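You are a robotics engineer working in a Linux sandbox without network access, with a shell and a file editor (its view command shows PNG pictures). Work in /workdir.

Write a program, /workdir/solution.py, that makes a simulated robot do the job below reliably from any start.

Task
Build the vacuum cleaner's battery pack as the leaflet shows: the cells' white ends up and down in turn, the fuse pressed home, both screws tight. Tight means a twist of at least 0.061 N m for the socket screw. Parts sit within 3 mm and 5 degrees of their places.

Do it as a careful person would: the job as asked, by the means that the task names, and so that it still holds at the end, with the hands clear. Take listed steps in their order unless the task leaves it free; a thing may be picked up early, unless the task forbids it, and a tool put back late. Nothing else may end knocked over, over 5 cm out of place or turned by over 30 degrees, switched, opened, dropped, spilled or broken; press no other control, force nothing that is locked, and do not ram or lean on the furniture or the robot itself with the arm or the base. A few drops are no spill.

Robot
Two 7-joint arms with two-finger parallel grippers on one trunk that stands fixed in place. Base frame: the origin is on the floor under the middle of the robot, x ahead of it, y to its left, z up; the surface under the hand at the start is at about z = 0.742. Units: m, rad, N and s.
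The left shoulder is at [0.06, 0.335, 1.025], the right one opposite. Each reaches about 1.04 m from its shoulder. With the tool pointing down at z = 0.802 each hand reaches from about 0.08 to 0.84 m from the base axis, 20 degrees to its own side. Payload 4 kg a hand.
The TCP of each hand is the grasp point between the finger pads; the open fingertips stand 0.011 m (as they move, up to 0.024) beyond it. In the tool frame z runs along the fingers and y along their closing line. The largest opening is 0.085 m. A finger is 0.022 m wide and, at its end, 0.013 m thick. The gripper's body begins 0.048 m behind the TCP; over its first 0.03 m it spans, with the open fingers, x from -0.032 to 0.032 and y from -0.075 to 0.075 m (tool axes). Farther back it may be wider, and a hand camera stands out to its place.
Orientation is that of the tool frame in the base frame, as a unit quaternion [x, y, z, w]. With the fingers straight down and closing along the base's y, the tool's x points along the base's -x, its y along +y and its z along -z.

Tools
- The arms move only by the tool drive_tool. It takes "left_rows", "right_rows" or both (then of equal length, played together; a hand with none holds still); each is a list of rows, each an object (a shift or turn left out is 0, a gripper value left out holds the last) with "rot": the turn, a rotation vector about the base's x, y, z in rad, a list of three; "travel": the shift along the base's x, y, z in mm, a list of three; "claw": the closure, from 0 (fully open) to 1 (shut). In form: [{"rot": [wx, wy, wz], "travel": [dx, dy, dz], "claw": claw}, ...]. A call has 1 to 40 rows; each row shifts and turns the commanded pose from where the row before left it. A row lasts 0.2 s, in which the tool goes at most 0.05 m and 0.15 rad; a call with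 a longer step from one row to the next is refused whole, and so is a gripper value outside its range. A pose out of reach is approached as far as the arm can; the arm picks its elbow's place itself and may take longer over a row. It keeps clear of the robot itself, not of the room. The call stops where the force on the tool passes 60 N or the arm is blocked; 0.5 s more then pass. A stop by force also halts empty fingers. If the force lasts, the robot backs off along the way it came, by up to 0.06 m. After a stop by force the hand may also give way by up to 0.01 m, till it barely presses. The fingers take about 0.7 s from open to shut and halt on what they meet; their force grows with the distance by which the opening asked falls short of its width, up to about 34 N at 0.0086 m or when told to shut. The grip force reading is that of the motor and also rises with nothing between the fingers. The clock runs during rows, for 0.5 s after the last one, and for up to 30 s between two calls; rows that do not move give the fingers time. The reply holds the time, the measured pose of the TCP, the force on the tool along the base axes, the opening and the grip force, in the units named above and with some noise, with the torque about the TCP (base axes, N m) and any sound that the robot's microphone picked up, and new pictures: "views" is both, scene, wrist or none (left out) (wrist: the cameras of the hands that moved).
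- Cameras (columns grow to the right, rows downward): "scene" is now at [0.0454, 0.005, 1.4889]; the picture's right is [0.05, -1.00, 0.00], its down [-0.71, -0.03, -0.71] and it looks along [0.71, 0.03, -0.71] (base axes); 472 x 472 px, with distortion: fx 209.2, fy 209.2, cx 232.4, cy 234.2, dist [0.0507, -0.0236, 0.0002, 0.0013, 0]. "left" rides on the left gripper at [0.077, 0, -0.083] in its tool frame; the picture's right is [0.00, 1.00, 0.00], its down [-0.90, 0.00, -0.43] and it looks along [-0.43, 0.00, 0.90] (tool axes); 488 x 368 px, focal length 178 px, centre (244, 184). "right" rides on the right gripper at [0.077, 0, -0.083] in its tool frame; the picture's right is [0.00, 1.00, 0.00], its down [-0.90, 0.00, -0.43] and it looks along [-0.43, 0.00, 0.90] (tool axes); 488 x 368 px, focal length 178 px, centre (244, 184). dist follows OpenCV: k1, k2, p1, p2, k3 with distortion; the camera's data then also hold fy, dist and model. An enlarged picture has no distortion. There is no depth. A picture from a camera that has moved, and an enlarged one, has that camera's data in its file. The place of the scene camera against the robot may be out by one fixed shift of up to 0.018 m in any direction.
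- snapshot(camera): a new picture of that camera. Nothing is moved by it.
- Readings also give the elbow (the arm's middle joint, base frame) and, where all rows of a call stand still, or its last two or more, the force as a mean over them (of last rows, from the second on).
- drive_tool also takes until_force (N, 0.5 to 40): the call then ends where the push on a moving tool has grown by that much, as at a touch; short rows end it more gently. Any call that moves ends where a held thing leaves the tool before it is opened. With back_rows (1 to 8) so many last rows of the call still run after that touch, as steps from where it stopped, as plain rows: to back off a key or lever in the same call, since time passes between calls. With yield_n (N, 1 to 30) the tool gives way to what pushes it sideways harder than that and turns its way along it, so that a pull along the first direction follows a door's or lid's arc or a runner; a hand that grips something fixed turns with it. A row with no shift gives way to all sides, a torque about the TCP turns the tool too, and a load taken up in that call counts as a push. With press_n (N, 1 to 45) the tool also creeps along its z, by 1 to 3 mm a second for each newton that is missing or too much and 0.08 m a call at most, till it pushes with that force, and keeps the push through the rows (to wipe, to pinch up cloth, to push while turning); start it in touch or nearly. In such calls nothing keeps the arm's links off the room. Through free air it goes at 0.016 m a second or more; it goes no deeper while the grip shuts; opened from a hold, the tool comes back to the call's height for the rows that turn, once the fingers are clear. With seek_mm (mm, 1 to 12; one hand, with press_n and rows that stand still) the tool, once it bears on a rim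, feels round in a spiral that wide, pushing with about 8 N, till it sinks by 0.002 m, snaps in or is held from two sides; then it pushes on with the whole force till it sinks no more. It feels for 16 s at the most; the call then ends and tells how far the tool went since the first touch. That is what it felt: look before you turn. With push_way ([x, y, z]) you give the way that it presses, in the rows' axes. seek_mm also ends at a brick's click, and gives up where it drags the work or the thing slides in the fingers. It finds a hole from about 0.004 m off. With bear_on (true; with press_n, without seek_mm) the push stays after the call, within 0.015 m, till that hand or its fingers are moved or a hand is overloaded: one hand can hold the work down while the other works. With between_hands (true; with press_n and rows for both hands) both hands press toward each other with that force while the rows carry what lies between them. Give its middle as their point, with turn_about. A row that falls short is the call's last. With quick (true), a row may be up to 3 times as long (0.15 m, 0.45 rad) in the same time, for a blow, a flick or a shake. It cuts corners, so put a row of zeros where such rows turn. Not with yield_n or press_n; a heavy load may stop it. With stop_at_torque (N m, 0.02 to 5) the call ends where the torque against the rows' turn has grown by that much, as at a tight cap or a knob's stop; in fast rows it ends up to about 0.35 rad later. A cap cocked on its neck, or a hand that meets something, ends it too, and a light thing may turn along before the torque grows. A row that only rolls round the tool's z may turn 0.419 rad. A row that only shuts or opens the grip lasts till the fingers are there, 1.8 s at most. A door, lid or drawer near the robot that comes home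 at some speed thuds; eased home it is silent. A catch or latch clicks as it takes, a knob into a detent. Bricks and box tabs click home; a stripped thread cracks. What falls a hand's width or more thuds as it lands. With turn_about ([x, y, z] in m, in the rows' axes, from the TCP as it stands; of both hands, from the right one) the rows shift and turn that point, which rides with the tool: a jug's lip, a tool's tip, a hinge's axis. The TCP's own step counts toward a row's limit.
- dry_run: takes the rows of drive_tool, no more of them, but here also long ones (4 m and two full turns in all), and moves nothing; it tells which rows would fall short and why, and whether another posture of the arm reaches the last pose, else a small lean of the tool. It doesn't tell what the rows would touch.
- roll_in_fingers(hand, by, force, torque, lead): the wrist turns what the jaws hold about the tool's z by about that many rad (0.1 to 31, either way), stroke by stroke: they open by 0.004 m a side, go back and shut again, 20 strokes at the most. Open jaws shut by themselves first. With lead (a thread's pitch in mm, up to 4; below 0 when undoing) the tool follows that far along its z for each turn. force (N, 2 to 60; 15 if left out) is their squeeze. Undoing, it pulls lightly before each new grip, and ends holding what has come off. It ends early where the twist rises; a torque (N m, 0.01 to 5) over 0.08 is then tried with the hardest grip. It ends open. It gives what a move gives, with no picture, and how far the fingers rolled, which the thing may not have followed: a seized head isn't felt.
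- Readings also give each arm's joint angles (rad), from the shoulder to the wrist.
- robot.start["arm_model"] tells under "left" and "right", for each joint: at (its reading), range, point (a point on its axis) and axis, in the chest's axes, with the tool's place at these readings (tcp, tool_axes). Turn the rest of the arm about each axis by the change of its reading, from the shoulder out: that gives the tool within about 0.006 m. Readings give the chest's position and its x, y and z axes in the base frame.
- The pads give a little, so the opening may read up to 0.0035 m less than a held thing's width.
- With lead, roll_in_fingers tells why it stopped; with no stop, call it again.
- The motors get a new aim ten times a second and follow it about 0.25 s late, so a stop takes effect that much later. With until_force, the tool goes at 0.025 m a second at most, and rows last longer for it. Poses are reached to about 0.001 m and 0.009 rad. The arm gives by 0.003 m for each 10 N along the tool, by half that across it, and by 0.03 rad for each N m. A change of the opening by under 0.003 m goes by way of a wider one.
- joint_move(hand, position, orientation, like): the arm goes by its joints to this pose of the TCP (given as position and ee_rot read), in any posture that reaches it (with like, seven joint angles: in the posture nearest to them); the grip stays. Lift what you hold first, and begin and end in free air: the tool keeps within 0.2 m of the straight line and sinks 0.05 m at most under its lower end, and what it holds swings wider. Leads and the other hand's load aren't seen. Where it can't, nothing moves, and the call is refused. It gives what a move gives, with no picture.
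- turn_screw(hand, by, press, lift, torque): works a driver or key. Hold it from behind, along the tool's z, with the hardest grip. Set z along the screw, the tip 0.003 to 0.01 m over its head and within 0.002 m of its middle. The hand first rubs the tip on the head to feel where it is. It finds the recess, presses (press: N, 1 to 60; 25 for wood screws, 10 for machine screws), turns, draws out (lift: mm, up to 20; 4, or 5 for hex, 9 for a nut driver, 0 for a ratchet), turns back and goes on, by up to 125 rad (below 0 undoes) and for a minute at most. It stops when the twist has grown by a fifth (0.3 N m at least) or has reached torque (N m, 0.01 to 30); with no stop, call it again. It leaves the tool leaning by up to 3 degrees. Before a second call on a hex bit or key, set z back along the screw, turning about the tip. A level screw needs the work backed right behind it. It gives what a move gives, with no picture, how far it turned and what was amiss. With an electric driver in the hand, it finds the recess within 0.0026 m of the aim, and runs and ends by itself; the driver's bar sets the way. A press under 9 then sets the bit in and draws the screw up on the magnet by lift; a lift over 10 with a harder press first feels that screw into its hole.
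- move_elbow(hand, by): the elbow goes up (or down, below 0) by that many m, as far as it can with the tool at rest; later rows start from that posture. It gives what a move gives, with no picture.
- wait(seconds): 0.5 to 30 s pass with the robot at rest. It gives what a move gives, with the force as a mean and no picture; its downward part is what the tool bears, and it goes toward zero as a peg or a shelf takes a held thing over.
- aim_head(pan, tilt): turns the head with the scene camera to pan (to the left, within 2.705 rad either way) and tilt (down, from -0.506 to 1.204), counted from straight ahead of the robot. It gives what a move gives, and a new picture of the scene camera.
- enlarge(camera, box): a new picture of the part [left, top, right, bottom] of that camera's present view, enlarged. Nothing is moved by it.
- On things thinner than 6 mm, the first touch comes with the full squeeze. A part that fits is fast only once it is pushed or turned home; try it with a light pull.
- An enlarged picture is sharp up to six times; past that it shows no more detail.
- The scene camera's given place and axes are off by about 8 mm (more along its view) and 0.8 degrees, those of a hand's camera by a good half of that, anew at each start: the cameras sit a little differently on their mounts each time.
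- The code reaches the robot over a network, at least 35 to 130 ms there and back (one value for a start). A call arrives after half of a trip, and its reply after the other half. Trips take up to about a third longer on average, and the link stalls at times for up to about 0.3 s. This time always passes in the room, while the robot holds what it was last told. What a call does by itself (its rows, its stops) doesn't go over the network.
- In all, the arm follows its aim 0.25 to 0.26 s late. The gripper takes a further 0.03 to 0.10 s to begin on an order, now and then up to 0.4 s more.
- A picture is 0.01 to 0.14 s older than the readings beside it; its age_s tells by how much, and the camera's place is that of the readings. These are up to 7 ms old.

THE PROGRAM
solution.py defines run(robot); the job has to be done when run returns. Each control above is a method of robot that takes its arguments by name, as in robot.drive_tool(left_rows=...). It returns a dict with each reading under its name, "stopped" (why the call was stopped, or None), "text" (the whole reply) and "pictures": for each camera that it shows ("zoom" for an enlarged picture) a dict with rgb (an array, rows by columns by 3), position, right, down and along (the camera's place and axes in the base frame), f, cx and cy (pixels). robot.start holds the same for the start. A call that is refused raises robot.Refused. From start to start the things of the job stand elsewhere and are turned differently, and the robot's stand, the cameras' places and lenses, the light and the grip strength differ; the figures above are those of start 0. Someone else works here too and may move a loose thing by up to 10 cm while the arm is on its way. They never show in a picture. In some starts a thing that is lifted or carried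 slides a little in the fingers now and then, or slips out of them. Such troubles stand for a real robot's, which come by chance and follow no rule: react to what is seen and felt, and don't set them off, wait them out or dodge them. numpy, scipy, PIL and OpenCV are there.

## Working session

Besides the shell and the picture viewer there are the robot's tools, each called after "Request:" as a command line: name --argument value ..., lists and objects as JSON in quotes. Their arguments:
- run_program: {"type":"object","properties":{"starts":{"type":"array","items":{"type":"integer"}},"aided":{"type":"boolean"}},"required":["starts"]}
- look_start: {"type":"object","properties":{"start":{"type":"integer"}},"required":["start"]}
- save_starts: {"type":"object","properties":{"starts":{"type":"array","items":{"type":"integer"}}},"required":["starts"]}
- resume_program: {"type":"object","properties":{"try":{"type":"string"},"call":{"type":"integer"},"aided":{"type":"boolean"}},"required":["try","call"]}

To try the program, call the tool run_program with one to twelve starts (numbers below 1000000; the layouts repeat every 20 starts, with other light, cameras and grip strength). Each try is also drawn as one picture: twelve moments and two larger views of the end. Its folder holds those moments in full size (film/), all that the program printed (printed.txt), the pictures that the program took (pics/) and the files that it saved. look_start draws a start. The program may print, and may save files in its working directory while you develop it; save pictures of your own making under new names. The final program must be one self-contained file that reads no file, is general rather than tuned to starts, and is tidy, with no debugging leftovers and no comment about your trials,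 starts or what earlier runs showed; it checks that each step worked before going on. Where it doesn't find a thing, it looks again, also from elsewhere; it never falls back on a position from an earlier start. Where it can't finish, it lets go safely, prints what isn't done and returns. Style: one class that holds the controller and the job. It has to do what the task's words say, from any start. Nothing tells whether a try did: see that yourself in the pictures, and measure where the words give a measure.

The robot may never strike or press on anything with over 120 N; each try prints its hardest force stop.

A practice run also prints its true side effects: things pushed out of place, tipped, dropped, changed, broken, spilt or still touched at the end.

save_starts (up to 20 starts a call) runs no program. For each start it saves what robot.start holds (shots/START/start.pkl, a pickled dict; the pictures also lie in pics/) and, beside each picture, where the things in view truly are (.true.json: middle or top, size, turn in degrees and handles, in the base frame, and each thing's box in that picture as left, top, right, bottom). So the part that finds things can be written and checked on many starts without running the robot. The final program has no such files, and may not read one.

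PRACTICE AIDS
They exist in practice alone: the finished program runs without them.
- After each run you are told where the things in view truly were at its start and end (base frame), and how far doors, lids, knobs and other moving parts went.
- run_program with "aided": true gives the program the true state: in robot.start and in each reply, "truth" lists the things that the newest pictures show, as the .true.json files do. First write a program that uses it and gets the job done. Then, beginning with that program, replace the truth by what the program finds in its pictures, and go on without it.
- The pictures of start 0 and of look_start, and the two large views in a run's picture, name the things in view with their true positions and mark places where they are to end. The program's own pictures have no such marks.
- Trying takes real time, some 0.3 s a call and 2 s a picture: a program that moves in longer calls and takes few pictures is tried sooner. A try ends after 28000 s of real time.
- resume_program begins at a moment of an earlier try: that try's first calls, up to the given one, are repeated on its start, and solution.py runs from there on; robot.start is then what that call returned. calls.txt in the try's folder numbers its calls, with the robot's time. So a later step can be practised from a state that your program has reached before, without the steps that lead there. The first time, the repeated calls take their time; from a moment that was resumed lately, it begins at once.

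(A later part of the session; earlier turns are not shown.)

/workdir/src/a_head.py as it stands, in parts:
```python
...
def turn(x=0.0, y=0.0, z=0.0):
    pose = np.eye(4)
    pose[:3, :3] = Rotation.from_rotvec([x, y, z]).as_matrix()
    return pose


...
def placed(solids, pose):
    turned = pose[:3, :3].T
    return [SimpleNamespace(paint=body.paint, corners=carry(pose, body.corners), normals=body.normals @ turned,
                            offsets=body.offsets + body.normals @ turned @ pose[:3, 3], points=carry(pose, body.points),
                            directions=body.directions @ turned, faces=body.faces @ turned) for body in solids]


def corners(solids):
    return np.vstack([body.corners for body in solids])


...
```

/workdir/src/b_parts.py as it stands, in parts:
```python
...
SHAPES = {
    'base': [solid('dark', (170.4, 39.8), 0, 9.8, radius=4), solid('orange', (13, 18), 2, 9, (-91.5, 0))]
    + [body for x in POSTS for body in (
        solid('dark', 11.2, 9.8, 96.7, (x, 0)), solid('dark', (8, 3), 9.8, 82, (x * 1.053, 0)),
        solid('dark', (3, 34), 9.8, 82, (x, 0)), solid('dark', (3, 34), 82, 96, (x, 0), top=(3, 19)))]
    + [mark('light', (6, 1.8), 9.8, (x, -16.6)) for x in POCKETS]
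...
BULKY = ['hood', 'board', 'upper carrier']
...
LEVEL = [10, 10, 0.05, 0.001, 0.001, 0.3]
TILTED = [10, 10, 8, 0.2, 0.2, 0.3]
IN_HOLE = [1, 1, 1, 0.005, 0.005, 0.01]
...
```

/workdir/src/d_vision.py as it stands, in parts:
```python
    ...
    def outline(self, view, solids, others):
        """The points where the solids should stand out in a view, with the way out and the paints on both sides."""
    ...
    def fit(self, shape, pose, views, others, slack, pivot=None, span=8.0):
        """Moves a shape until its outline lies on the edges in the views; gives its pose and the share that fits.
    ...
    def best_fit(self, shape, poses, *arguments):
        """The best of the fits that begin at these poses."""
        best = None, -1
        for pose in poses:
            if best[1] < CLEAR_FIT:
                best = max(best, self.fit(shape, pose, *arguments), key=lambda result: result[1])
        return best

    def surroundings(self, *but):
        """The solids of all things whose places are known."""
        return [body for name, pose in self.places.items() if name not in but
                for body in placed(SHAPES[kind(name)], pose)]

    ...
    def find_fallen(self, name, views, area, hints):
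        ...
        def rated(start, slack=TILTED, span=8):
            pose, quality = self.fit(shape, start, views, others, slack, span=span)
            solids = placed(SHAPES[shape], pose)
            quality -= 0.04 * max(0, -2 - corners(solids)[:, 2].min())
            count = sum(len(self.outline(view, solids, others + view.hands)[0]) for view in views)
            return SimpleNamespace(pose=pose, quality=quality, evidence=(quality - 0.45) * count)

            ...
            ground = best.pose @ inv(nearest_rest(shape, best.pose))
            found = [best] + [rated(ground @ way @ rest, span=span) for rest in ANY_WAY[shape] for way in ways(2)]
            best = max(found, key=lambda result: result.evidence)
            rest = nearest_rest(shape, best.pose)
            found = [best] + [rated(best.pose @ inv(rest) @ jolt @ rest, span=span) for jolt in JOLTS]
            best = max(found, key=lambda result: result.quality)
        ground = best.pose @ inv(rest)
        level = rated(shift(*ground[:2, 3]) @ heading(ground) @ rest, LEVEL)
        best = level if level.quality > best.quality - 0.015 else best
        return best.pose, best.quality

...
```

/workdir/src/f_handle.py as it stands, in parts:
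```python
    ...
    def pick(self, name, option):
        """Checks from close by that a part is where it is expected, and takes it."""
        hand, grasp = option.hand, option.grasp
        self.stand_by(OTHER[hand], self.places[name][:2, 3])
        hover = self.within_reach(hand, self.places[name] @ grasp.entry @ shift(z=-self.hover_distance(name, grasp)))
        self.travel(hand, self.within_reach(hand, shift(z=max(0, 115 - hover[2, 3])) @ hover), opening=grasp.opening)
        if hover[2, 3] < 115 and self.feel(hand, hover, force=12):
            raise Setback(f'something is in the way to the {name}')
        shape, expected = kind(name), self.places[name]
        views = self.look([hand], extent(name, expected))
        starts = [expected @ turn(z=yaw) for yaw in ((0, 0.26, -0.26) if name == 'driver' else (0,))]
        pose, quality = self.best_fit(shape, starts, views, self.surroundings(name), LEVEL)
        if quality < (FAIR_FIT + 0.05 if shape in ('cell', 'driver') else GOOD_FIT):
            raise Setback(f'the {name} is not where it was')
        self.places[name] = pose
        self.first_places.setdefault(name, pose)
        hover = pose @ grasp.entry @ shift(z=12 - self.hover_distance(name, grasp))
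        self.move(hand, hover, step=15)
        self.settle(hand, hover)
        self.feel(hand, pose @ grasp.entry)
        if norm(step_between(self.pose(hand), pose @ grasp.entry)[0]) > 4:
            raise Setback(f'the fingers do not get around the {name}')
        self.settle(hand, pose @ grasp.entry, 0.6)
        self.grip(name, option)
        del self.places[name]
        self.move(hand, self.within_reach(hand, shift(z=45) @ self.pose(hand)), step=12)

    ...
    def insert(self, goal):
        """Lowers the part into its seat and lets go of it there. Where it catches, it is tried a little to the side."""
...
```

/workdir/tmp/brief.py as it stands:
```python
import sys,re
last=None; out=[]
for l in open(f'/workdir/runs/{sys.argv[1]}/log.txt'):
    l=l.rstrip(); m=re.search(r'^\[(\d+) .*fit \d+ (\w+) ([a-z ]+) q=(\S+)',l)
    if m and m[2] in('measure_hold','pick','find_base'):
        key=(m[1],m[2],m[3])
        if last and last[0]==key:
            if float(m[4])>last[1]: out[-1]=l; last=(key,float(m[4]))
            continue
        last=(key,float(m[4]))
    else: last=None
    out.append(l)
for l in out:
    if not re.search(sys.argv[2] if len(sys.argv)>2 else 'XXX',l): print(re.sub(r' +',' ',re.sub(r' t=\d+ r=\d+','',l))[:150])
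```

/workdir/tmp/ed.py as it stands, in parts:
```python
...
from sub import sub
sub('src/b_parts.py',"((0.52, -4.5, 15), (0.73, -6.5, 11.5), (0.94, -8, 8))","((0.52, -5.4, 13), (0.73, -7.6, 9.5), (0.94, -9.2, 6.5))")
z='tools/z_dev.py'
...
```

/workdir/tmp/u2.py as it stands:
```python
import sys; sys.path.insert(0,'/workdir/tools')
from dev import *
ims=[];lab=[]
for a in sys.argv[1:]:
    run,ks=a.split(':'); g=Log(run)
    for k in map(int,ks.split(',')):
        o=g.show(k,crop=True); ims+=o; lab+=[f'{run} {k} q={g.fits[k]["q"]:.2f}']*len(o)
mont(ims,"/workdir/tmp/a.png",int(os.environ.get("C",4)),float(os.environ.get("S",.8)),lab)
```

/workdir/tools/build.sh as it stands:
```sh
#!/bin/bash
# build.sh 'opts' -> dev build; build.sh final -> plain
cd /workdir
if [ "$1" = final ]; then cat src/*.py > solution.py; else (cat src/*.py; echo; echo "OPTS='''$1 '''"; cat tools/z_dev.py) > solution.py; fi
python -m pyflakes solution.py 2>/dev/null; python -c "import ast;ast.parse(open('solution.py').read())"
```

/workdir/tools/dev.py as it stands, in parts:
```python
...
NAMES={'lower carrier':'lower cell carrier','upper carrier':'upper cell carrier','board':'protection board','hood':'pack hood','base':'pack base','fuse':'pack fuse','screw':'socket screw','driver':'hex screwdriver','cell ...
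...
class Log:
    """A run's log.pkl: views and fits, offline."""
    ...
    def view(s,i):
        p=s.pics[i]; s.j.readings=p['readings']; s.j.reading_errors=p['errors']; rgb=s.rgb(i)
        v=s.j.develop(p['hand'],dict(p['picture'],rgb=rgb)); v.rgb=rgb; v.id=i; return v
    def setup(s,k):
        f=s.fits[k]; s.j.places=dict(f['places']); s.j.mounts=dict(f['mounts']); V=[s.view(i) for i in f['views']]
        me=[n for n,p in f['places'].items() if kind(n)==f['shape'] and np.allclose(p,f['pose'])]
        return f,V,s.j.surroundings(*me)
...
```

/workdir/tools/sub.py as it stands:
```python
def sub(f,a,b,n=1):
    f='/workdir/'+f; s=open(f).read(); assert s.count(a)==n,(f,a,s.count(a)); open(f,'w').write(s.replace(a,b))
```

View /workdir/runs/034_start60/film.png

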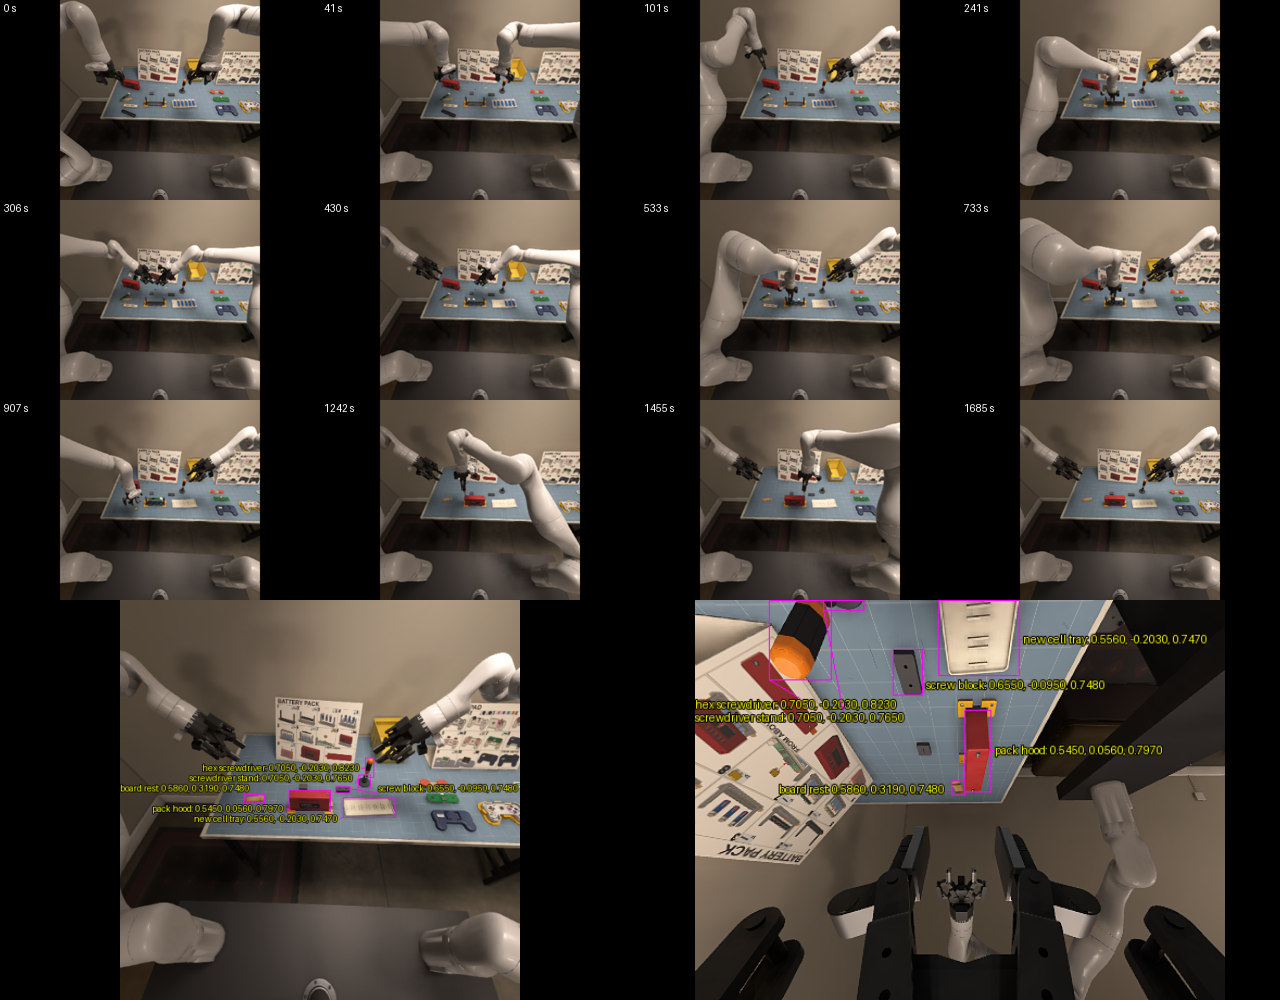

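```bash
cd /workdir && grep -h 'pick driver' runs/034*/log.txt runs/025*/log.txt| cut -c1-120; python tmp/u2.py 034_start60:132,133,134 034_start164:122; cat tmp/w1.py
```

```text
[627 t=1008 r=1792]   fit 117 pick driver q=0.71 d [-1.2  2.   0. ] [-0.  -0.   2.8] err [-0.9  0.7 -0.5] foot 0.0 tilt 
[627 t=1008 r=1792]   fit 118 pick driver q=0.75 d [-1.3  2.1  0. ] [-0.  -0.1 15.8] err [-1.   0.8 -0.5] foot 0.0 tilt 
[627 t=1008 r=1792]   fit 119 pick driver q=0.73 d [-1.1  1.7  0. ] [-0.  -0.1  5.3] err [-0.8  0.4 -0.5] foot 0.0 tilt 
[646 t=1046 r=1705]   fit 121 pick driver q=0.75 d [-1.3  1.5  0. ] [-0.  -0.   3.8] err [-0.8  0.2 -0.5] foot 0.0 tilt 
[646 t=1046 r=1705]   fit 122 pick driver q=0.77 d [-1.1  1.4  0. ] [-0.  -0.  11.5] err [-0.6  0.1 -0.5] foot 0.0 tilt 
[646 t=1046 r=1705]   fit 123 pick driver q=0.75 d [-1.1  1.3  0. ] [-0.  -0.1 -3.5] err [-0.6  0.1 -0.5] foot 0.0 tilt 
[625 t=1066 r=1829]   fit 164 pick driver q=0.70 d [-0.1  1.7  0. ] [-0.  -0.  14.2] err [-0.8  0.4 -0.5] foot 0.0 tilt 
[625 t=1066 r=1829]   fit 165 pick driver q=0.67 d [-0.1  1.7  0. ] [-0.  -0.  -0.6] err [-0.9  0.5 -0.5] foot 0.0 tilt 
[625 t=1066 r=1829]   fit 166 pick driver q=0.73 d [-0.2  1.8  0. ] [ -0.   -0.  -11.5] err [-0.9  0.5 -0.5] foot 0.0 ti
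[676 t=1136 r=1908]   fit 132 pick driver q=0.71 d [-0.5  1.3  0. ] [-0.  -0.1 12.5] err [-0.2  0.5 -0.5] foot 0.0 tilt 
[676 t=1136 r=1908]   fit 133 pick driver q=0.71 d [-0.4  1.3  0. ] [-0.  -0.1 -2.2] err [-0.1  0.5 -0.5] foot 0.0 tilt 
[676 t=1136 r=1908]   fit 134 pick driver q=0.73 d [0.3 1.8 0. ] [-0.  -0.   4.8] err [ 0.6  1.  -0.5] foot 0.0 tilt 0.0
[702 t=1131 r=1745]   fit 118 pick driver q=0.75 d [-0.8  1.5  0. ] [-0.  -0.1 11.6] err [-0.7  0.3 -0.5] foot 0.0 tilt 
[702 t=1131 r=1745]   fit 119 pick driver q=0.75 d [-0.8  1.5  0. ] [-0.  -0.  -3.4] err [-0.7  0.4 -0.5] foot 0.0 tilt 
[702 t=1131 r=1745]   fit 120 pick driver q=0.75 d [-0.1  2.   0. ] [-0.  -0.   3.2] err [-0.   0.9 -0.5] foot 0.0 tilt 
[653 t=1076 r=1825]   fit 138 pick driver q=0.81 d [-1.9  1.2  0. ] [-0.  -0.1 -1. ] err [-0.5  1.5 -0.5] foot 0.0 tilt 
[653 t=1076 r=1826]   fit 139 pick driver q=0.86 d [-1.8  1.2  0. ] [ -0.   -0.1 -10.1] err [-0.4  1.5 -0.5] foot 0.0 ti
[644 t=1029 r=1714]   fit 128 pick driver q=0.74 d [-0.4  1.7  0. ] [-0.  -0.  -5.8] err [-0.6  0.8 -0.5] foot 0.0 tilt 
[644 t=1029 r=1715]   fit 129 pick driver q=0.72 d [-0.9  1.6  0. ] [-0.  -0.  -7.1] err [-1.   0.7 -0.5] foot 0.0 tilt 
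[644 t=1029 r=1715]   fit 130 pick driver q=0.73 d [-0.1  1.3  0. ] [-0.   0.   1.8] err [-0.2  0.4 -0.5] foot 0.0 tilt 
[669 t=1096 r=1717]   fit 103 pick driver q=0.78 d [-0.8  1.6  0. ] [-0.  -0.   0.8] err [ 0.   0.1 -0.5] foot 0.0 tilt 
[669 t=1096 r=1717]   fit 104 pick driver q=0.75 d [-0.8  1.5  0. ] [-0.  -0.  11.6] err [ 0.1 -0.1 -0.5] foot 0.0 tilt 
[669 t=1096 r=1717]   fit 105 pick driver q=0.77 d [-0.8  1.5  0. ] [-0.  -0.  -3.4] err [ 0.1 -0.1 -0.5] foot 0.0 tilt 
import sys; sys.path.insert(0,'/workdir/tools')
from dev import *
def versus(shape,pose,truth):
    c=carry(pose,corners(SHAPES[shape])); l=corners(SHAPES[shape]); m=carry(pose,(l.min(0)+l.max(0))/2)
    T=[x for x in truth if x['name']==NAMES.get(shape)]
    if not T: return ''
    x=min(T,key=lambda x:norm(np.array(x['centre'])*1000-[0,0,742]-m))
    return f"err {m-(np.array(x['centre'])*1000-[0,0,742])} foot {c[:,2].min():.1f}/{x['foot_top_z'][0]*1000-742:.0f} top {c[:,2].max():.1f}/{x['foot_top_z'][1]*1000-742:.0f} tilt {np.degrees(np.arccos(np.clip(pose[2,2],-1,1))):.1f}/{x['tilt']}"
CASES=[('023_start36',4,'lower carrier'),('023_start36',5,'lower carrier'),('023_start36',28,'upper carrier'),('023_start36',39,'hood'),('023_start36',41,'hood'),('023_start36',51,'screw 1'),('023_start36',53,'screw 1'),('023_start36',69,'driver'),('023_start21',4,'lower carrier'),('023_start21',15,'cell 1')]
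if __name__=='__main__':
    g=Log('023_start21')
    for k,f in enumerate(g.fits):
        if f['who']=='pick' and f['shape'] in('screw','driver'): print(k,f['shape'],f['views'],round(f['q'],2))
    for run,k,name in CASES:
        g=Log(run); f,_,_=g.setup(k); V=[g.view(f['views'][0]-i) for i in (2,1)]; j=g.j; shape=kind(name)
        area=f['pose'][:2,3]+[[-170,-170],[170,170]]; others=j.surroundings(name)
        t=time.time(); print(run,k,name,[x for x in f['truth'] if x['name']==NAMES[shape]][0])
        for rest in ANY_WAY[shape]:
            for rise in (0,14,35):
                C=j.candidates(shape,V,j.masks(V,[b for b in others if b.corners[:,2].max()>rise+3]),area,{shape:[shift(z=rise)@rest]})
                P,q=j.fit(shape,C[0][1],V,others,TILTED)
                print('  ',rest[2,:3],rise,f'score {C[0][0]:.2f} {C[1][0]:.2f} q {q:.2f}',versus(shape,P,f['truth']))
        print(time.time()-t)
```

View /workdir/tmp/a.png

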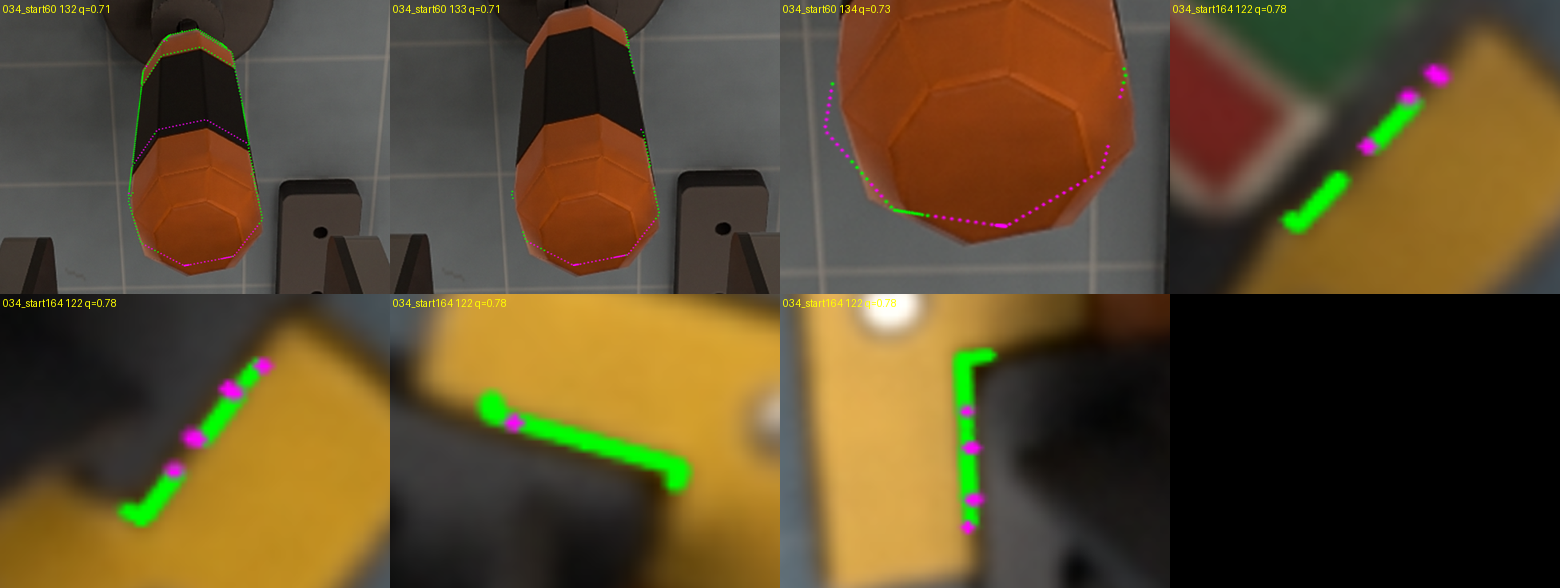

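```bash
cd /workdir && cat > tmp/z1.py <<'E'
from w1 import *
for d in sorted(glob.glob('/workdir/runs/0[23][345]*/log.pkl')):
    run=d.split('/')[-2]
    try: g=Log(run)
    except Exception: continue
    ks=[k for k,f in enumerate(g.fits) if f['who']=='pick' and f['shape']=='driver' and f['pose'][2,2]>.9]
    if not ks: continue
    f,V,O=g.setup(ks[0]); O=g.j.surroundings('driver')
    T=[x for x in f['truth'] if x['name']==NAMES['driver']]
    if not T: continue
    ty=T[0]['yaw']
    for slack in (LEVEL,[10,10,1,.02,.02,.3]):
        out=[]
        for y in (0,.26,-.26):
            P,q=g.j.fit('driver',f['pose']@turn(z=y),V,O,slack)
            out.append(f"{q:.2f} {(np.degrees(np.arctan2(P[1,0],P[0,0]))-ty)%45:4.1f} tilt {np.degrees(np.arccos(P[2,2])):.1f} z {P[2,3]:.1f}")
        print(run,' | '.join(out))
E
cd tmp && python z1.py
```

```text
023_start21 0.70 35.5 tilt 0.0 z 8.0 | 0.70 17.3 tilt 0.1 z 8.0 | 0.77 23.0 tilt 0.1 z 8.0
023_start21 0.82 31.3 tilt 1.0 z 10.3 | 0.85 22.0 tilt 1.6 z 8.9 | 0.84 22.1 tilt 1.6 z 8.9
023_start25 0.78 16.1 tilt 0.0 z 8.0 | 0.74 23.0 tilt 0.0 z 8.0 | 0.74 22.9 tilt 0.0 z 8.0
023_start25 0.84 23.1 tilt 1.7 z 8.9 | 0.84 23.2 tilt 1.7 z 9.0 | 0.84 23.2 tilt 1.7 z 9.0
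023_start32 0.83 25.9 tilt 0.1 z 8.0 | 0.71 40.3 tilt 0.0 z 8.0 | 0.78 23.0 tilt 0.1 z 8.0
023_start32 0.87 22.4 tilt 1.6 z 8.8 | 0.72 39.5 tilt 1.3 z 8.6 | 0.86 21.1 tilt 1.6 z 8.7
023_start36 0.76 22.8 tilt 0.1 z 8.0 | 0.74 19.9 tilt 0.1 z 8.0 | 0.82 22.2 tilt 0.1 z 8.0
023_start36 0.91 21.9 tilt 1.2 z 8.8 | 0.96 21.0 tilt 1.3 z 8.4 | 0.94 21.7 tilt 1.2 z 8.7
024_start3 0.74 43.0 tilt 0.0 z 8.0 | 0.75 21.9 tilt 0.0 z 8.0 | 0.74 25.1 tilt 0.1 z 8.0
024_start3 0.80 44.0 tilt 0.9 z 9.8 | 0.86 22.1 tilt 1.7 z 8.9 | 0.88 22.3 tilt 1.7 z 8.9
025_start40 0.75 22.9 tilt 0.1 z 8.0 | 0.75 22.9 tilt 0.1 z 8.0 | 0.75 44.7 tilt 0.0 z 8.0
025_start40 0.96 23.3 tilt 1.7 z 8.9 | 0.96 23.3 tilt 1.8 z 8.9 | 0.66  3.4 tilt 1.4 z 9.1
025_start46 0.81 18.0 tilt 0.1 z 8.0 | 0.86 23.8 tilt 0.1 z 8.0 | 0.86 16.6 tilt 0.1 z 8.0
025_start46 0.89 22.5 tilt 1.2 z 8.7 | 0.90 22.7 tilt 1.2 z 8.7 | 0.89 19.3 tilt 1.1 z 9.1
025_start51 0.74 22.7 tilt 0.0 z 8.0 | 0.72 36.3 tilt 0.0 z 8.0 | 0.73 15.4 tilt 0.0 z 8.0
025_start51 0.88 22.8 tilt 1.8 z 8.2 | 0.87 23.0 tilt 1.8 z 8.2 | 0.88 22.8 tilt 1.8 z 8.3
025_start53 0.78 41.9 tilt 0.0 z 8.0 | 0.75 22.7 tilt 0.1 z 8.0 | 0.77 22.9 tilt 0.1 z 8.0
025_start53 0.79 44.7 tilt 1.1 z 10.2 | 0.88 22.7 tilt 1.6 z 8.8 | 0.87 22.9 tilt 1.6 z 8.8
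034_start102 0.71 33.9 tilt 0.0 z 8.0 | 0.75 16.8 tilt 0.1 z 8.0 | 0.73 21.5 tilt 0.1 z 8.0
034_start102 0.91 21.9 tilt 1.5 z 9.1 | 0.91 21.7 tilt 1.5 z 9.1 | 0.91 21.9 tilt 1.5 z 9.1
034_start153 0.75  0.4 tilt 0.0 z 8.0 | 0.77 23.0 tilt 0.0 z 8.0 | 0.75 23.2 tilt 0.1 z 8.0
034_start153 0.79  3.3 tilt 1.1 z 10.3 | 0.93 22.9 tilt 1.6 z 8.9 | 0.93 23.0 tilt 1.6 z 8.8
034_start164 0.70 20.9 tilt 0.0 z 8.0 | 0.67 21.0 tilt 0.0 z 8.0 | 0.73 25.4 tilt 0.0 z 8.0
034_start164 0.88 21.8 tilt 1.6 z 8.7 | 0.88 21.9 tilt 1.7 z 8.7 | 0.87 22.1 tilt 1.6 z 8.7
034_start60 0.71 22.6 tilt 0.1 z 8.0 | 0.71 22.8 tilt 0.1 z 8.0 | 0.73 44.9 tilt 0.0 z 8.0
034_start60 0.93 23.3 tilt 1.7 z 9.3 | 0.93 23.3 tilt 1.7 z 9.2 | 0.73  2.5 tilt 1.4 z 9.1
```

```bash
cd /workdir && python - <<'E'
import sys; sys.path.insert(0,'tools')
from sub import sub
sub('src/b_parts.py',"TILTED = [","LEANING = [10, 10, 1, 0.02, 0.02, 0.3]\nTILTED = [")
sub('src/f_handle.py','''        starts = [expected @ turn(z=yaw) for yaw in ((0, 0.26, -0.26) if name == 'driver' else (0,))]
        pose, quality = self.best_fit(shape, starts, views, self.surroundings(name), LEVEL)
''','''        yaws, slack = ((0, 0.26, -0.26), LEANING) if name == 'driver' else ((0,), LEVEL)
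        pose, quality = self.best_fit(shape, [expected @ turn(z=yaw) for yaw in yaws], views, self.surroundings(name), slack)
''')
E
grep -H 'fallen' runs/*/log.txt | sed 's/runs.//; s/.log.txt:[^]]*]//' | cut -c1-170
```

```text
024_start1   fallen 7 cell 1 q=0.91 [ 576.7 -128.3    7.4] [-9.6 -1.4  2.4] err [ 0.4 -0.3 -0.7] foot -0.2 tilt 75.9/76 10s
024_start1   fallen 26 cell 2 q=0.91 [512.6 146.9   9.6] [-9.9  1.1 -0.1] err [-0.1 -0.3  0.2] foot 0.9 tilt 90.7/90 8s
024_start1   fallen 43 cell 4 q=0.95 [571.  -83.8  19. ] [-9.8  0.9 -1.8] err [0.  0.3 0.2] foot -1.4 tilt 100.4/98 10s
024_start2   fallen 16 lower carrier q=0.90 [483.4  -7.3  18.8] [ -0.    0.5 -10. ] err [ 0.2 -0.2 -2.7] foot -1.0 tilt 177.4/3 43s
024_start2   fallen 18 lower carrier q=0.97 [483.5  -8.   21.4] [ 0.1  2.1 -9.8] err [-0.8 -0.3  0.1] foot -0.8 tilt 167.6/3 22s
024_start2   fallen 20 lower carrier q=0.97 [483.   -7.3  20.9] [  0.2   0.4 -10. ] err [-0.3 -0.3 -0.6] foot 0.1 tilt 177.4/3 19s
024_start2   fallen 31 upper carrier q=0.70 [428.6 115.2   7.4] [ 0.8  0.3 10. ] err [-0.3 -0.1  0.9] foot 1.9 tilt 4.9/8 104s
024_start2   fallen 43 hood q=0.97 [495.1 -22.1  27.9] [ 0.2 10.   0.3] err [-0.2 -0.2 -0.7] foot -1.2 tilt 88.2/89 24s
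024_start2   fallen 45 hood q=0.97 [494.9 -22.2  28. ] [ 0.1 10.   0.3] err [-0.4 -0.3 -0.6] foot -0.9 tilt 88.2/89 26s
024_start2   fallen 47 hood q=0.97 [494.8 -22.3  28. ] [ 0.1 10.   0.3] err [-0.4 -0.3 -0.6] foot -0.9 tilt 88.1/89 25s
024_start2   fallen 50 upper carrier q=0.76 [395.8 180.3   0. ] [-0. -0. 10.] err [-0.2  0.3  0.5] foot 0.0 tilt 0.0/0 83s
024_start2   fallen 56 board q=0.39 [663.1 215.   20.3] [ 0.1  2.2 -9.8] err [113.1 229.1   4.6] foot 11.2 tilt 167.6/103 49s
024_start2   fallen 58 board q=0.56 [546.5 -16.7  11.7] [-0.  -9.8 -1.9] err [-0.6 -0.1 -0.2] foot 1.7 tilt 100.9/103 52s
024_start2   fallen 60 board q=0.55 [546.7 -16.7  11.9] [ 0.  -9.8 -1.8] err [-0.4 -0.1  0.1] foot 1.9 tilt 100.1/103 53s
024_start2   fallen 62 board q=0.59 [546.7 -16.8  11.1] [ 0.  -9.8 -1.8] err [-0.4 -0.2 -0.8] foot 1.1 tilt 100.5/103 51s
024_start3   fallen 60 driver q=0.84 [429.1 -72.8  14.1] [-10.   -0.3  -0.2] err [-0.9 -0.8  0.6] foot 4.5 tilt 91.2/90 43s
024_start3   fallen 89 screw 2 q=0.91 [533.4 163.1   2.4] [-9.9  0.   1.3] err [-0.3 -0.7  0.7] foot 3.0 tilt 82.5/82 5s
024_start5   fallen 7 hood q=0.90 [568.6 258.5  -0. ] [-0. -0. 10.] err [-0.4  0.5 -0.5] foot -0.0 tilt 0.0/0 48s
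024_start5   fallen 12 board q=0.94 [416.1 144.7   9.2] [  0.   0. -10.] err [ 0.1 -0.3  0.4] foot 1.6 tilt 180.0/179 20s
024_start5   fallen 30 board q=0.99 [483.2 -16.9  10.6] [  0.9   0.3 -10. ] err [-0.1  0.4 -0.1] foot 3.6 tilt 174.5/175 20s
024_start5   fallen 36 lower carrier q=0.79 [325.8 106.3  -0.1] [ 0.  0. 10.] err [-0.2  0.3  0.4] foot -0.1 tilt 0.0/0 17s
025_start40   fallen 5 board q=0.87 [611.8 340.9   8.2] [-1.5  0.2  9.9] err [ 0.3 -0.5 -1. ] foot -0.3 tilt 8.6/9 65s
025_start40   fallen 254 driver q=0.95 [ 705.5 -203.9    6.8] [ 0.3 -0.4 10. ] err [-0.2  0.2 -0.8] foot -0.3 tilt 2.8/3 22s
025_start46   fallen 5 board q=0.94 [386.  383.    9.2] [  0.  -0. -10.] err [-0.   1.   0.4] foot 1.6 tilt 180.0/179 64s
025_start51   fallen 5 board q=0.82 [325.4 398.9  12.9] [ 0.1  0.2 10. ] err [ 0.4 -0.2 -0.3] foot -0.9 tilt 1.2/0 169s
025_start53   fallen 5 board q=0.86 [315.8 197.3   9.1] [-1.1  2.8  9.5] err [-0.  -0.6 -0.4] foot -0.6 tilt 17.6/15 65s
027_start40   fallen 5 board q=0.89 [611.9 340.8   8.3] [-1.5  0.2  9.9] err [ 0.4 -0.7 -1. ] foot -0.4 tilt 8.7/9 33s
027_start60   fallen 7 hood q=0.75 [743.9 304.2  -0.3] [ 0.   0.1 10. ] err [-0.8  0.9 -0.8] foot -0.8 tilt 0.4/0 53s
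027_start60   fallen 9 board q=0.65 [612.1 340.9   7.7] [-1.4  0.4  9.9] err [ 0.5 -0.6 -1.6] foot -0.5 tilt 8.3/9 93s
027_start60   fallen 11 lower carrier q=0.58 [439.2 271.6  -0. ] [-0. -0. 10.] err [-0.8  0.6  0.5] foot -0.1 tilt 0.0/0 42s
028_start40   fallen 5 board q=0.87 [611.9 340.8   8.1] [-1.5  0.2  9.9] err [ 0.5 -0.7 -1.2] foot -0.6 tilt 8.7/9 36s
028_start80   fallen 5 board q=0.90 [611.7 340.7   8.5] [-1.5  0.2  9.9] err [ 0.2 -0.8 -0.7] foot -0.2 tilt 8.8/9 34s
033_start106   fallen 4 hood q=0.83 [625.  386.7  -0. ] [ 0.  0. 10.] err [-0.  -0.3 -0.5] foot -0.0 tilt 0.0/0 99s
033_start106   fallen 6 board q=0.87 [386.6 382.5   8.1] [  0.2  -0.1 -10. ] err [ 0.5  0.6 -0.7] foot 1.0 tilt 178.9/179 75s
033_start119   fallen 5 board q=0.92 [575.9 118.6   6.5] [ 1.1 -0.9  9.9] err [ 0.2 -0.5 -0.8] foot -0.8 tilt 8.2/9 72s
034_start102   fallen 5 board q=0.83 [581.6 -42.5  -0. ] [ 0. -0. 10.] err [-0.4 -0.5 -0.2] foot -0.1 tilt 0.0/0 225s
034_start153   fallen 5 board q=0.92 [315.1 197.3   9.1] [-1.1  2.7  9.6] err [-0.7 -0.5 -0.4] foot -0.5 tilt 17.1/15 82s
034_start164   fallen 5 board q=0.80 [556.5 109.8  11.2] [-1.4 -3.2  9.4] err [ 0.5 -0.6 -0.3] foot -0.5 tilt 20.4/18 237s
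034_start164   fallen 122 fuse q=0.78 [380.4 133.    6.7] [ 0.5  9.8 -2.1] err [79.7  0.2  2.8] foot 0.1 tilt 101.9/90 17s
034_start60   fallen 5 board q=0.85 [612.1 341.2   8.1] [-1.5  0.3  9.9] err [ 0.6 -0.3 -1.2] foot -0.4 tilt 8.6/9 230s
```

```bash
cd /workdir && cat > tmp/z2.py <<'E'
from w1 import *
for d in sorted(glob.glob('/workdir/runs/0[23][2-8]*/log.pkl')):
    run=d.split('/')[-2]
    try: g=Log(run)
    except Exception: continue
    for k,f in enumerate(g.fits):
        if f['who']!='fallen': continue
        f,V,O=g.setup(k); j=g.j; O=j.surroundings(f['name']); S=placed(SHAPES[f['shape']],f['result'])
        a=sum(len(j.outline(v,S,O+v.hands)[0]) for v in V); b=sum(len(j.outline(v,S,v.hands)[0]) for v in V)
        print(run,k,f['name'],f"q {f['q']:.2f}",a,b,round(a/b,2),flush=True)
E
cd tmp && python z2.py
```

```text
024_start1 7 cell 1 q 0.91 1049 1049 1.0
024_start1 26 cell 2 q 0.91 627 635 0.99
024_start1 43 cell 4 q 0.95 989 989 1.0
024_start2 16 lower carrier q 0.90 448 666 0.67
024_start2 18 lower carrier q 0.97 443 680 0.65
024_start2 20 lower carrier q 0.97 448 680 0.66
024_start2 31 upper carrier q 0.70 1416 1441 0.98
024_start2 43 hood q 0.97 1482 1482 1.0
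024_start2 45 hood q 0.97 1559 1559 1.0
024_start2 47 hood q 0.97 1566 1566 1.0
024_start2 50 upper carrier q 0.76 1438 1438 1.0
024_start2 56 board q 0.39 107 107 1.0
024_start2 58 board q 0.56 1197 1197 1.0
024_start2 60 board q 0.55 1199 1199 1.0
024_start2 62 board q 0.59 1198 1198 1.0
024_start3 60 driver q 0.84 2404 2404 1.0
024_start3 89 screw 2 q 0.91 578 578 1.0
024_start5 7 hood q 0.90 1125 1125 1.0
024_start5 12 board q 0.94 824 824 1.0
024_start5 30 board q 0.99 846 846 1.0
024_start5 36 lower carrier q 0.79 2928 2928 1.0
025_start40 5 board q 0.87 1747 1747 1.0
025_start40 254 driver q 0.95 1184 1537 0.77
025_start46 5 board q 0.94 824 824 1.0
025_start51 5 board q 0.82 1766 1766 1.0
025_start53 5 board q 0.86 1748 1748 1.0
027_start40 5 board q 0.89 1747 1747 1.0
027_start60 7 hood q 0.75 1147 1147 1.0
027_start60 9 board q 0.65 1747 1747 1.0
027_start60 11 lower carrier q 0.58 2984 2984 1.0
028_start40 5 board q 0.87 1747 1747 1.0
028_start80 5 board q 0.90 1747 1747 1.0
033_start106 4 hood q 0.83 1134 1134 1.0
033_start106 6 board q 0.87 824 824 1.0
033_start119 5 board q 0.92 1775 1775 1.0
034_start102 5 board q 0.83 1765 1765 1.0
034_start153 5 board q 0.92 1748 1748 1.0
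034_start164 5 board q 0.80 1747 1747 1.0
034_start164 122 fuse q 0.78 173 821 0.21
034_start60 5 board q 0.85 1747 1747 1.0
```

```bash
cd /workdir && python - <<'E'
import sys; sys.path.insert(0,'tools')
from sub import sub
sub('src/d_vision.py','''            quality -= 0.04 * max(0, -2 - corners(solids)[:, 2].min())
            count = sum(len(self.outline(view, solids, others + view.hands)[0]) for view in views)
''','''            count, whole = (sum(len(self.outline(view, solids, scene + view.hands)[0]) for view in views)
                            for scene in (others, []))
            quality = quality * min(1, 2.5 * count / (whole + 1)) - 0.04 * max(0, -2 - corners(solids)[:, 2].min())
''')
E
cd tmp && (python x3.py 034_start164:122 024_start2:16 025_start40:254 & python x3.py 024_start1:7,26 024_start3:89 034_start153:5; wait)
```

```text
024_start1 7 cell 1 q 0.91->0.91 err [ 0.52 -0.2   0.08] foot -0.4/-1 top 32.5/33 tilt 76.1/76 12
034_start164 122 fuse q 0.78->0.85 err [-0.14 -0.43  1.36] foot -0.3/0 top 8.1/5 tilt 79.2/90 13
024_start1 26 cell 2 q 0.91->0.91 err [-0.05 -0.3   0.29] foot -0.1/-1 top 18.7/20 tilt 90.9/90 10
024_start3 89 screw 2 q 0.91->0.90 err [-0.29 -0.7   0.75] foot -0.0/-3 top 9.3/10 tilt 82.5/82 7
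034_start153 5 board q 0.92->0.92 err [-0.73 -0.52 -0.35] foot -0.5/0 top 21.8/28 tilt 17.1/15 28
   plan 2.9 left 1 left 1
024_start2 16 lower carrier q 0.90->0.64 err [-0.3  -0.07 -0.69] foot 5.3/6 top 23.2/25 tilt 2.8/3 45
   plan 33.7 left 0 left 0
025_start40 254 driver q 0.95->0.95 err [-0.24  0.23 -0.76] foot 6.7/7 top 152.0/154 tilt 2.8/3 16
```

```bash
cd /workdir && python - <<'E'
import sys; sys.path.insert(0,'tools')
from sub import sub
sub('src/d_vision.py','best.quality - 0.015 else best','best.quality - (0.015 if shape in BULKY else 0.05) else best')
E
cd tmp && (python x3.py 034_start164:122 024_start3:60 025_start40:254 & python x3.py 024_start1:7,43 024_start3:89; wait); cd ..; for r in 60 153 102 164; do echo == $r; python tmp/brief.py 034_start$r | grep -E 'ASIDE|SETBACK|TEXT|plan .* ([5-9][0-9]|[0-9]{3})\.[0-9]+ |over +([3-9]|[0-9]{2})\.' ; done
```

```text
024_start1 7 cell 1 q 0.91->0.91 err [ 0.52 -0.2   0.08] foot -0.4/-1 top 32.5/33 tilt 76.1/76 12
034_start164 122 fuse q 0.78->0.82 err [-0.13 -0.41  0.51] foot 0.1/0 top 4.9/5 tilt 90.0/90 13
024_start1 43 cell 4 q 0.95->0.95 err [-0.05  0.29  0.14] foot -1.5/0 top 27.8/26 tilt 100.4/98 12
024_start3 89 screw 2 q 0.91->0.90 err [-0.29 -0.7   0.75] foot -0.0/-3 top 9.3/10 tilt 82.5/82 6
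024_start3 60 driver q 0.84->0.84 err [-0.91 -0.75  0.58] foot -0.5/-5 top 24.3/29 tilt 91.2/90 35
025_start40 254 driver q 0.95->0.95 err [-0.24  0.23 -0.76] foot 6.7/7 top 152.0/154 tilt 2.8/3 17
== 60
[74] TEXT drive_tool stopped in row 3 (left hand): it sank and bears again, or is held from two sides; the commanded pose is now the measured one
[429] over 7.77 [-0.3, -0.1, 2.0]
[449] ASIDE fuse
[474] SETBACK the fuse is not where it was
[541] TEXT drive_tool None
[619] over 3.73 [-1.9, -0.9, -0.5]
[632] over 6.21 [-0.6, 0.8, 2.9]
[633] TEXT drive_tool stopped in row 3 (left hand): it sank and bears again, or is held from two sides; the commanded pose is now the measured one
[664] over 5.71 [-0.2, -1.0, 3.0]
[665] TEXT drive_tool stopped in row 3 (left hand): it sank and bears again, or is held from two sides; the commanded pose is now the measured one
== 153
[45] plan lower carrier 195.17 left 31 left 31 ()
[45] plan lower carrier 195.17 left 31 left 31 ('hood',)
[45] plan lower carrier 195.17 left 31 left 31 ('upper carrier',)
[45] plan lower carrier 193.64 left 35 left 35 ()
[45] ASIDE board
[385] plan upper carrier 57.63 left 89 left 89 ()
[385] plan upper carrier 57.63 left 89 left 89 ('board',)
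[385] plan upper carrier 53.1 left 89 left 89 ()
[385] ASIDE hood
[425] over 6.9 [-0.6, 0.5, 4.9]
[528] TEXT drive_tool None
== 102
[71] over 5.17 [-0.4, -0.4, 4.6]
[72] TEXT drive_tool stopped in row 3 (right hand): it sank and bears again, or is held from two sides; the commanded pose is now the measured one
[452] plan fuse 219.64 left 0 right 53 ()
[452] ASIDE hood
[508] TEXT drive_tool None
[615] over 5.81 [0.2, 0.2, 3.1]
[616] TEXT drive_tool stopped in row 3 (left hand): it sank and bears again, or is held from two sides; the commanded pose is now the measured one
== 164
[72] over 5.73 [-0.5, 1.4, 4.7]
[73] TEXT drive_tool stopped in row 3 (left hand): it sank and bears again, or is held from two sides; the commanded pose is now the measured one
[421] SETBACK the fuse is not where it was
[444] plan fuse 411.33 right 1 left 53 ()
[444] plan fuse 411.33 right 1 left 53 ('hood',)
[444] plan fuse 376.5 left 13 left 13 ()
[447] SETBACK something is in the way to the fuse
[508] TEXT drive_tool None
```

```bash
cd /workdir && tools/build.sh final && awk 'length>120{print FILENAME":"FNR": "length}' src/*.py | tr '\n' ' '; echo; python - <<'E'
import ast,re,collections
s=open('/workdir/solution.py').read(); t=ast.parse(s)
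names=collections.Counter()
for n in ast.walk(t):
    if isinstance(n,ast.Name) and isinstance(n.ctx,ast.Load): names[n.id]+=1
    if isinstance(n,ast.Attribute) and isinstance(n.ctx,ast.Load): names[n.attr]+=1
for n in ast.walk(t):
    if isinstance(n,ast.FunctionDef) and not names[n.name]: print('unused def',n.name)
    if isinstance(n,ast.Name) and isinstance(n.ctx,ast.Store) and not names[n.id]: print('unused var',n.id,n.lineno)
    if isinstance(n,ast.Attribute) and isinstance(n.ctx,ast.Store) and not names[n.attr]: print('unused attr',n.attr,n.lineno)
    if isinstance(n,ast.FunctionDef):
        loads={m.id for m in ast.walk(n) if isinstance(m,ast.Name) and isinstance(m.ctx,ast.Load)}
        for m in ast.walk(n):
            if isinstance(m,ast.Name) and isinstance(m.ctx,ast.Store) and m.id not in loads and m.id!='_': print('unused local',n.name,m.id)
            if isinstance(m,ast.arg) and m.arg not in loads and m.arg not in('self','_'): print('unused arg',n.name,m.arg)
        if not ast.get_docstring(n): print('nodoc',n.name,end='; ')
top={n.name for n in t.body if isinstance(n,ast.FunctionDef)}
for n in ast.walk(t):
    if isinstance(n,ast.FunctionDef):
        for m in ast.walk(n):
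            if isinstance(m,ast.Name) and isinstance(m.ctx,ast.Store) and m.id in top: print('\nshadow',n.name,m.id,end='')
E
```

```text
src/a_head.py:166: 121 src/b_parts.py:30: 124 src/b_parts.py:33: 122 src/b_parts.py:36: 126 src/b_parts.py:64: 127 src/b_parts.py:89: 125 src/b_parts.py:139: 121 src/b_parts.py:175: 129 src/c_motion.py:79: 122 src/c_motion.py:155: 126 src/d_vision.py:29: 123 src/d_vision.py:65: 126 src/d_vision.py:94: 125 src/d_vision.py:103: 126 src/d_vision.py:169: 131 src/d_vision.py:231: 124 src/d_vision.py:237: 126 src/d_vision.py:255: 121 src/d_vision.py:298: 128 src/e_plan.py:6: 123 src/e_plan.py:24: 130 src/e_plan.py:30: 132 src/e_plan.py:58: 121 src/e_plan.py:89: 126 src/e_plan.py:97: 127 src/f_handle.py:36: 125 src/f_handle.py:89: 136 src/g_job.py:89: 121 src/g_job.py:119: 122 src/g_job.py:134: 129 
nodoc shift; nodoc turn; nodoc turned_in_place; nodoc wrap; nodoc unit; nodoc kind; nodoc placed; nodoc corners; nodoc run; unused def __init__
nodoc __init__; nodoc pose; nodoc opening; nodoc holds; nodoc shoulder; nodoc stretch; nodoc lean_and_yaw; nodoc hand_at; nodoc move; nodoc set_opening; nodoc travel; nodoc camera; nodoc project; nodoc rays; unused def survey
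nodoc loose; nodoc cells_of_map; nodoc heights; nodoc release; unused def install
unused def tighten
nodoc on_mat; nodoc misses; nodoc rated; unused var _ 486
unused var _ 516
nodoc mean_under; unused var _ 696
unused var _ 744
unused var _ 818
unused var _ 1057
unused var _ 1247
unused var _ 1247
unused var _ 912
unused var _ 655
unused var _ 835
unused var _ 927
unused var _ 1060
unused var _ 664
unused var _ 672

shadow solid ways
shadow rays ways
shadow masks corners
```

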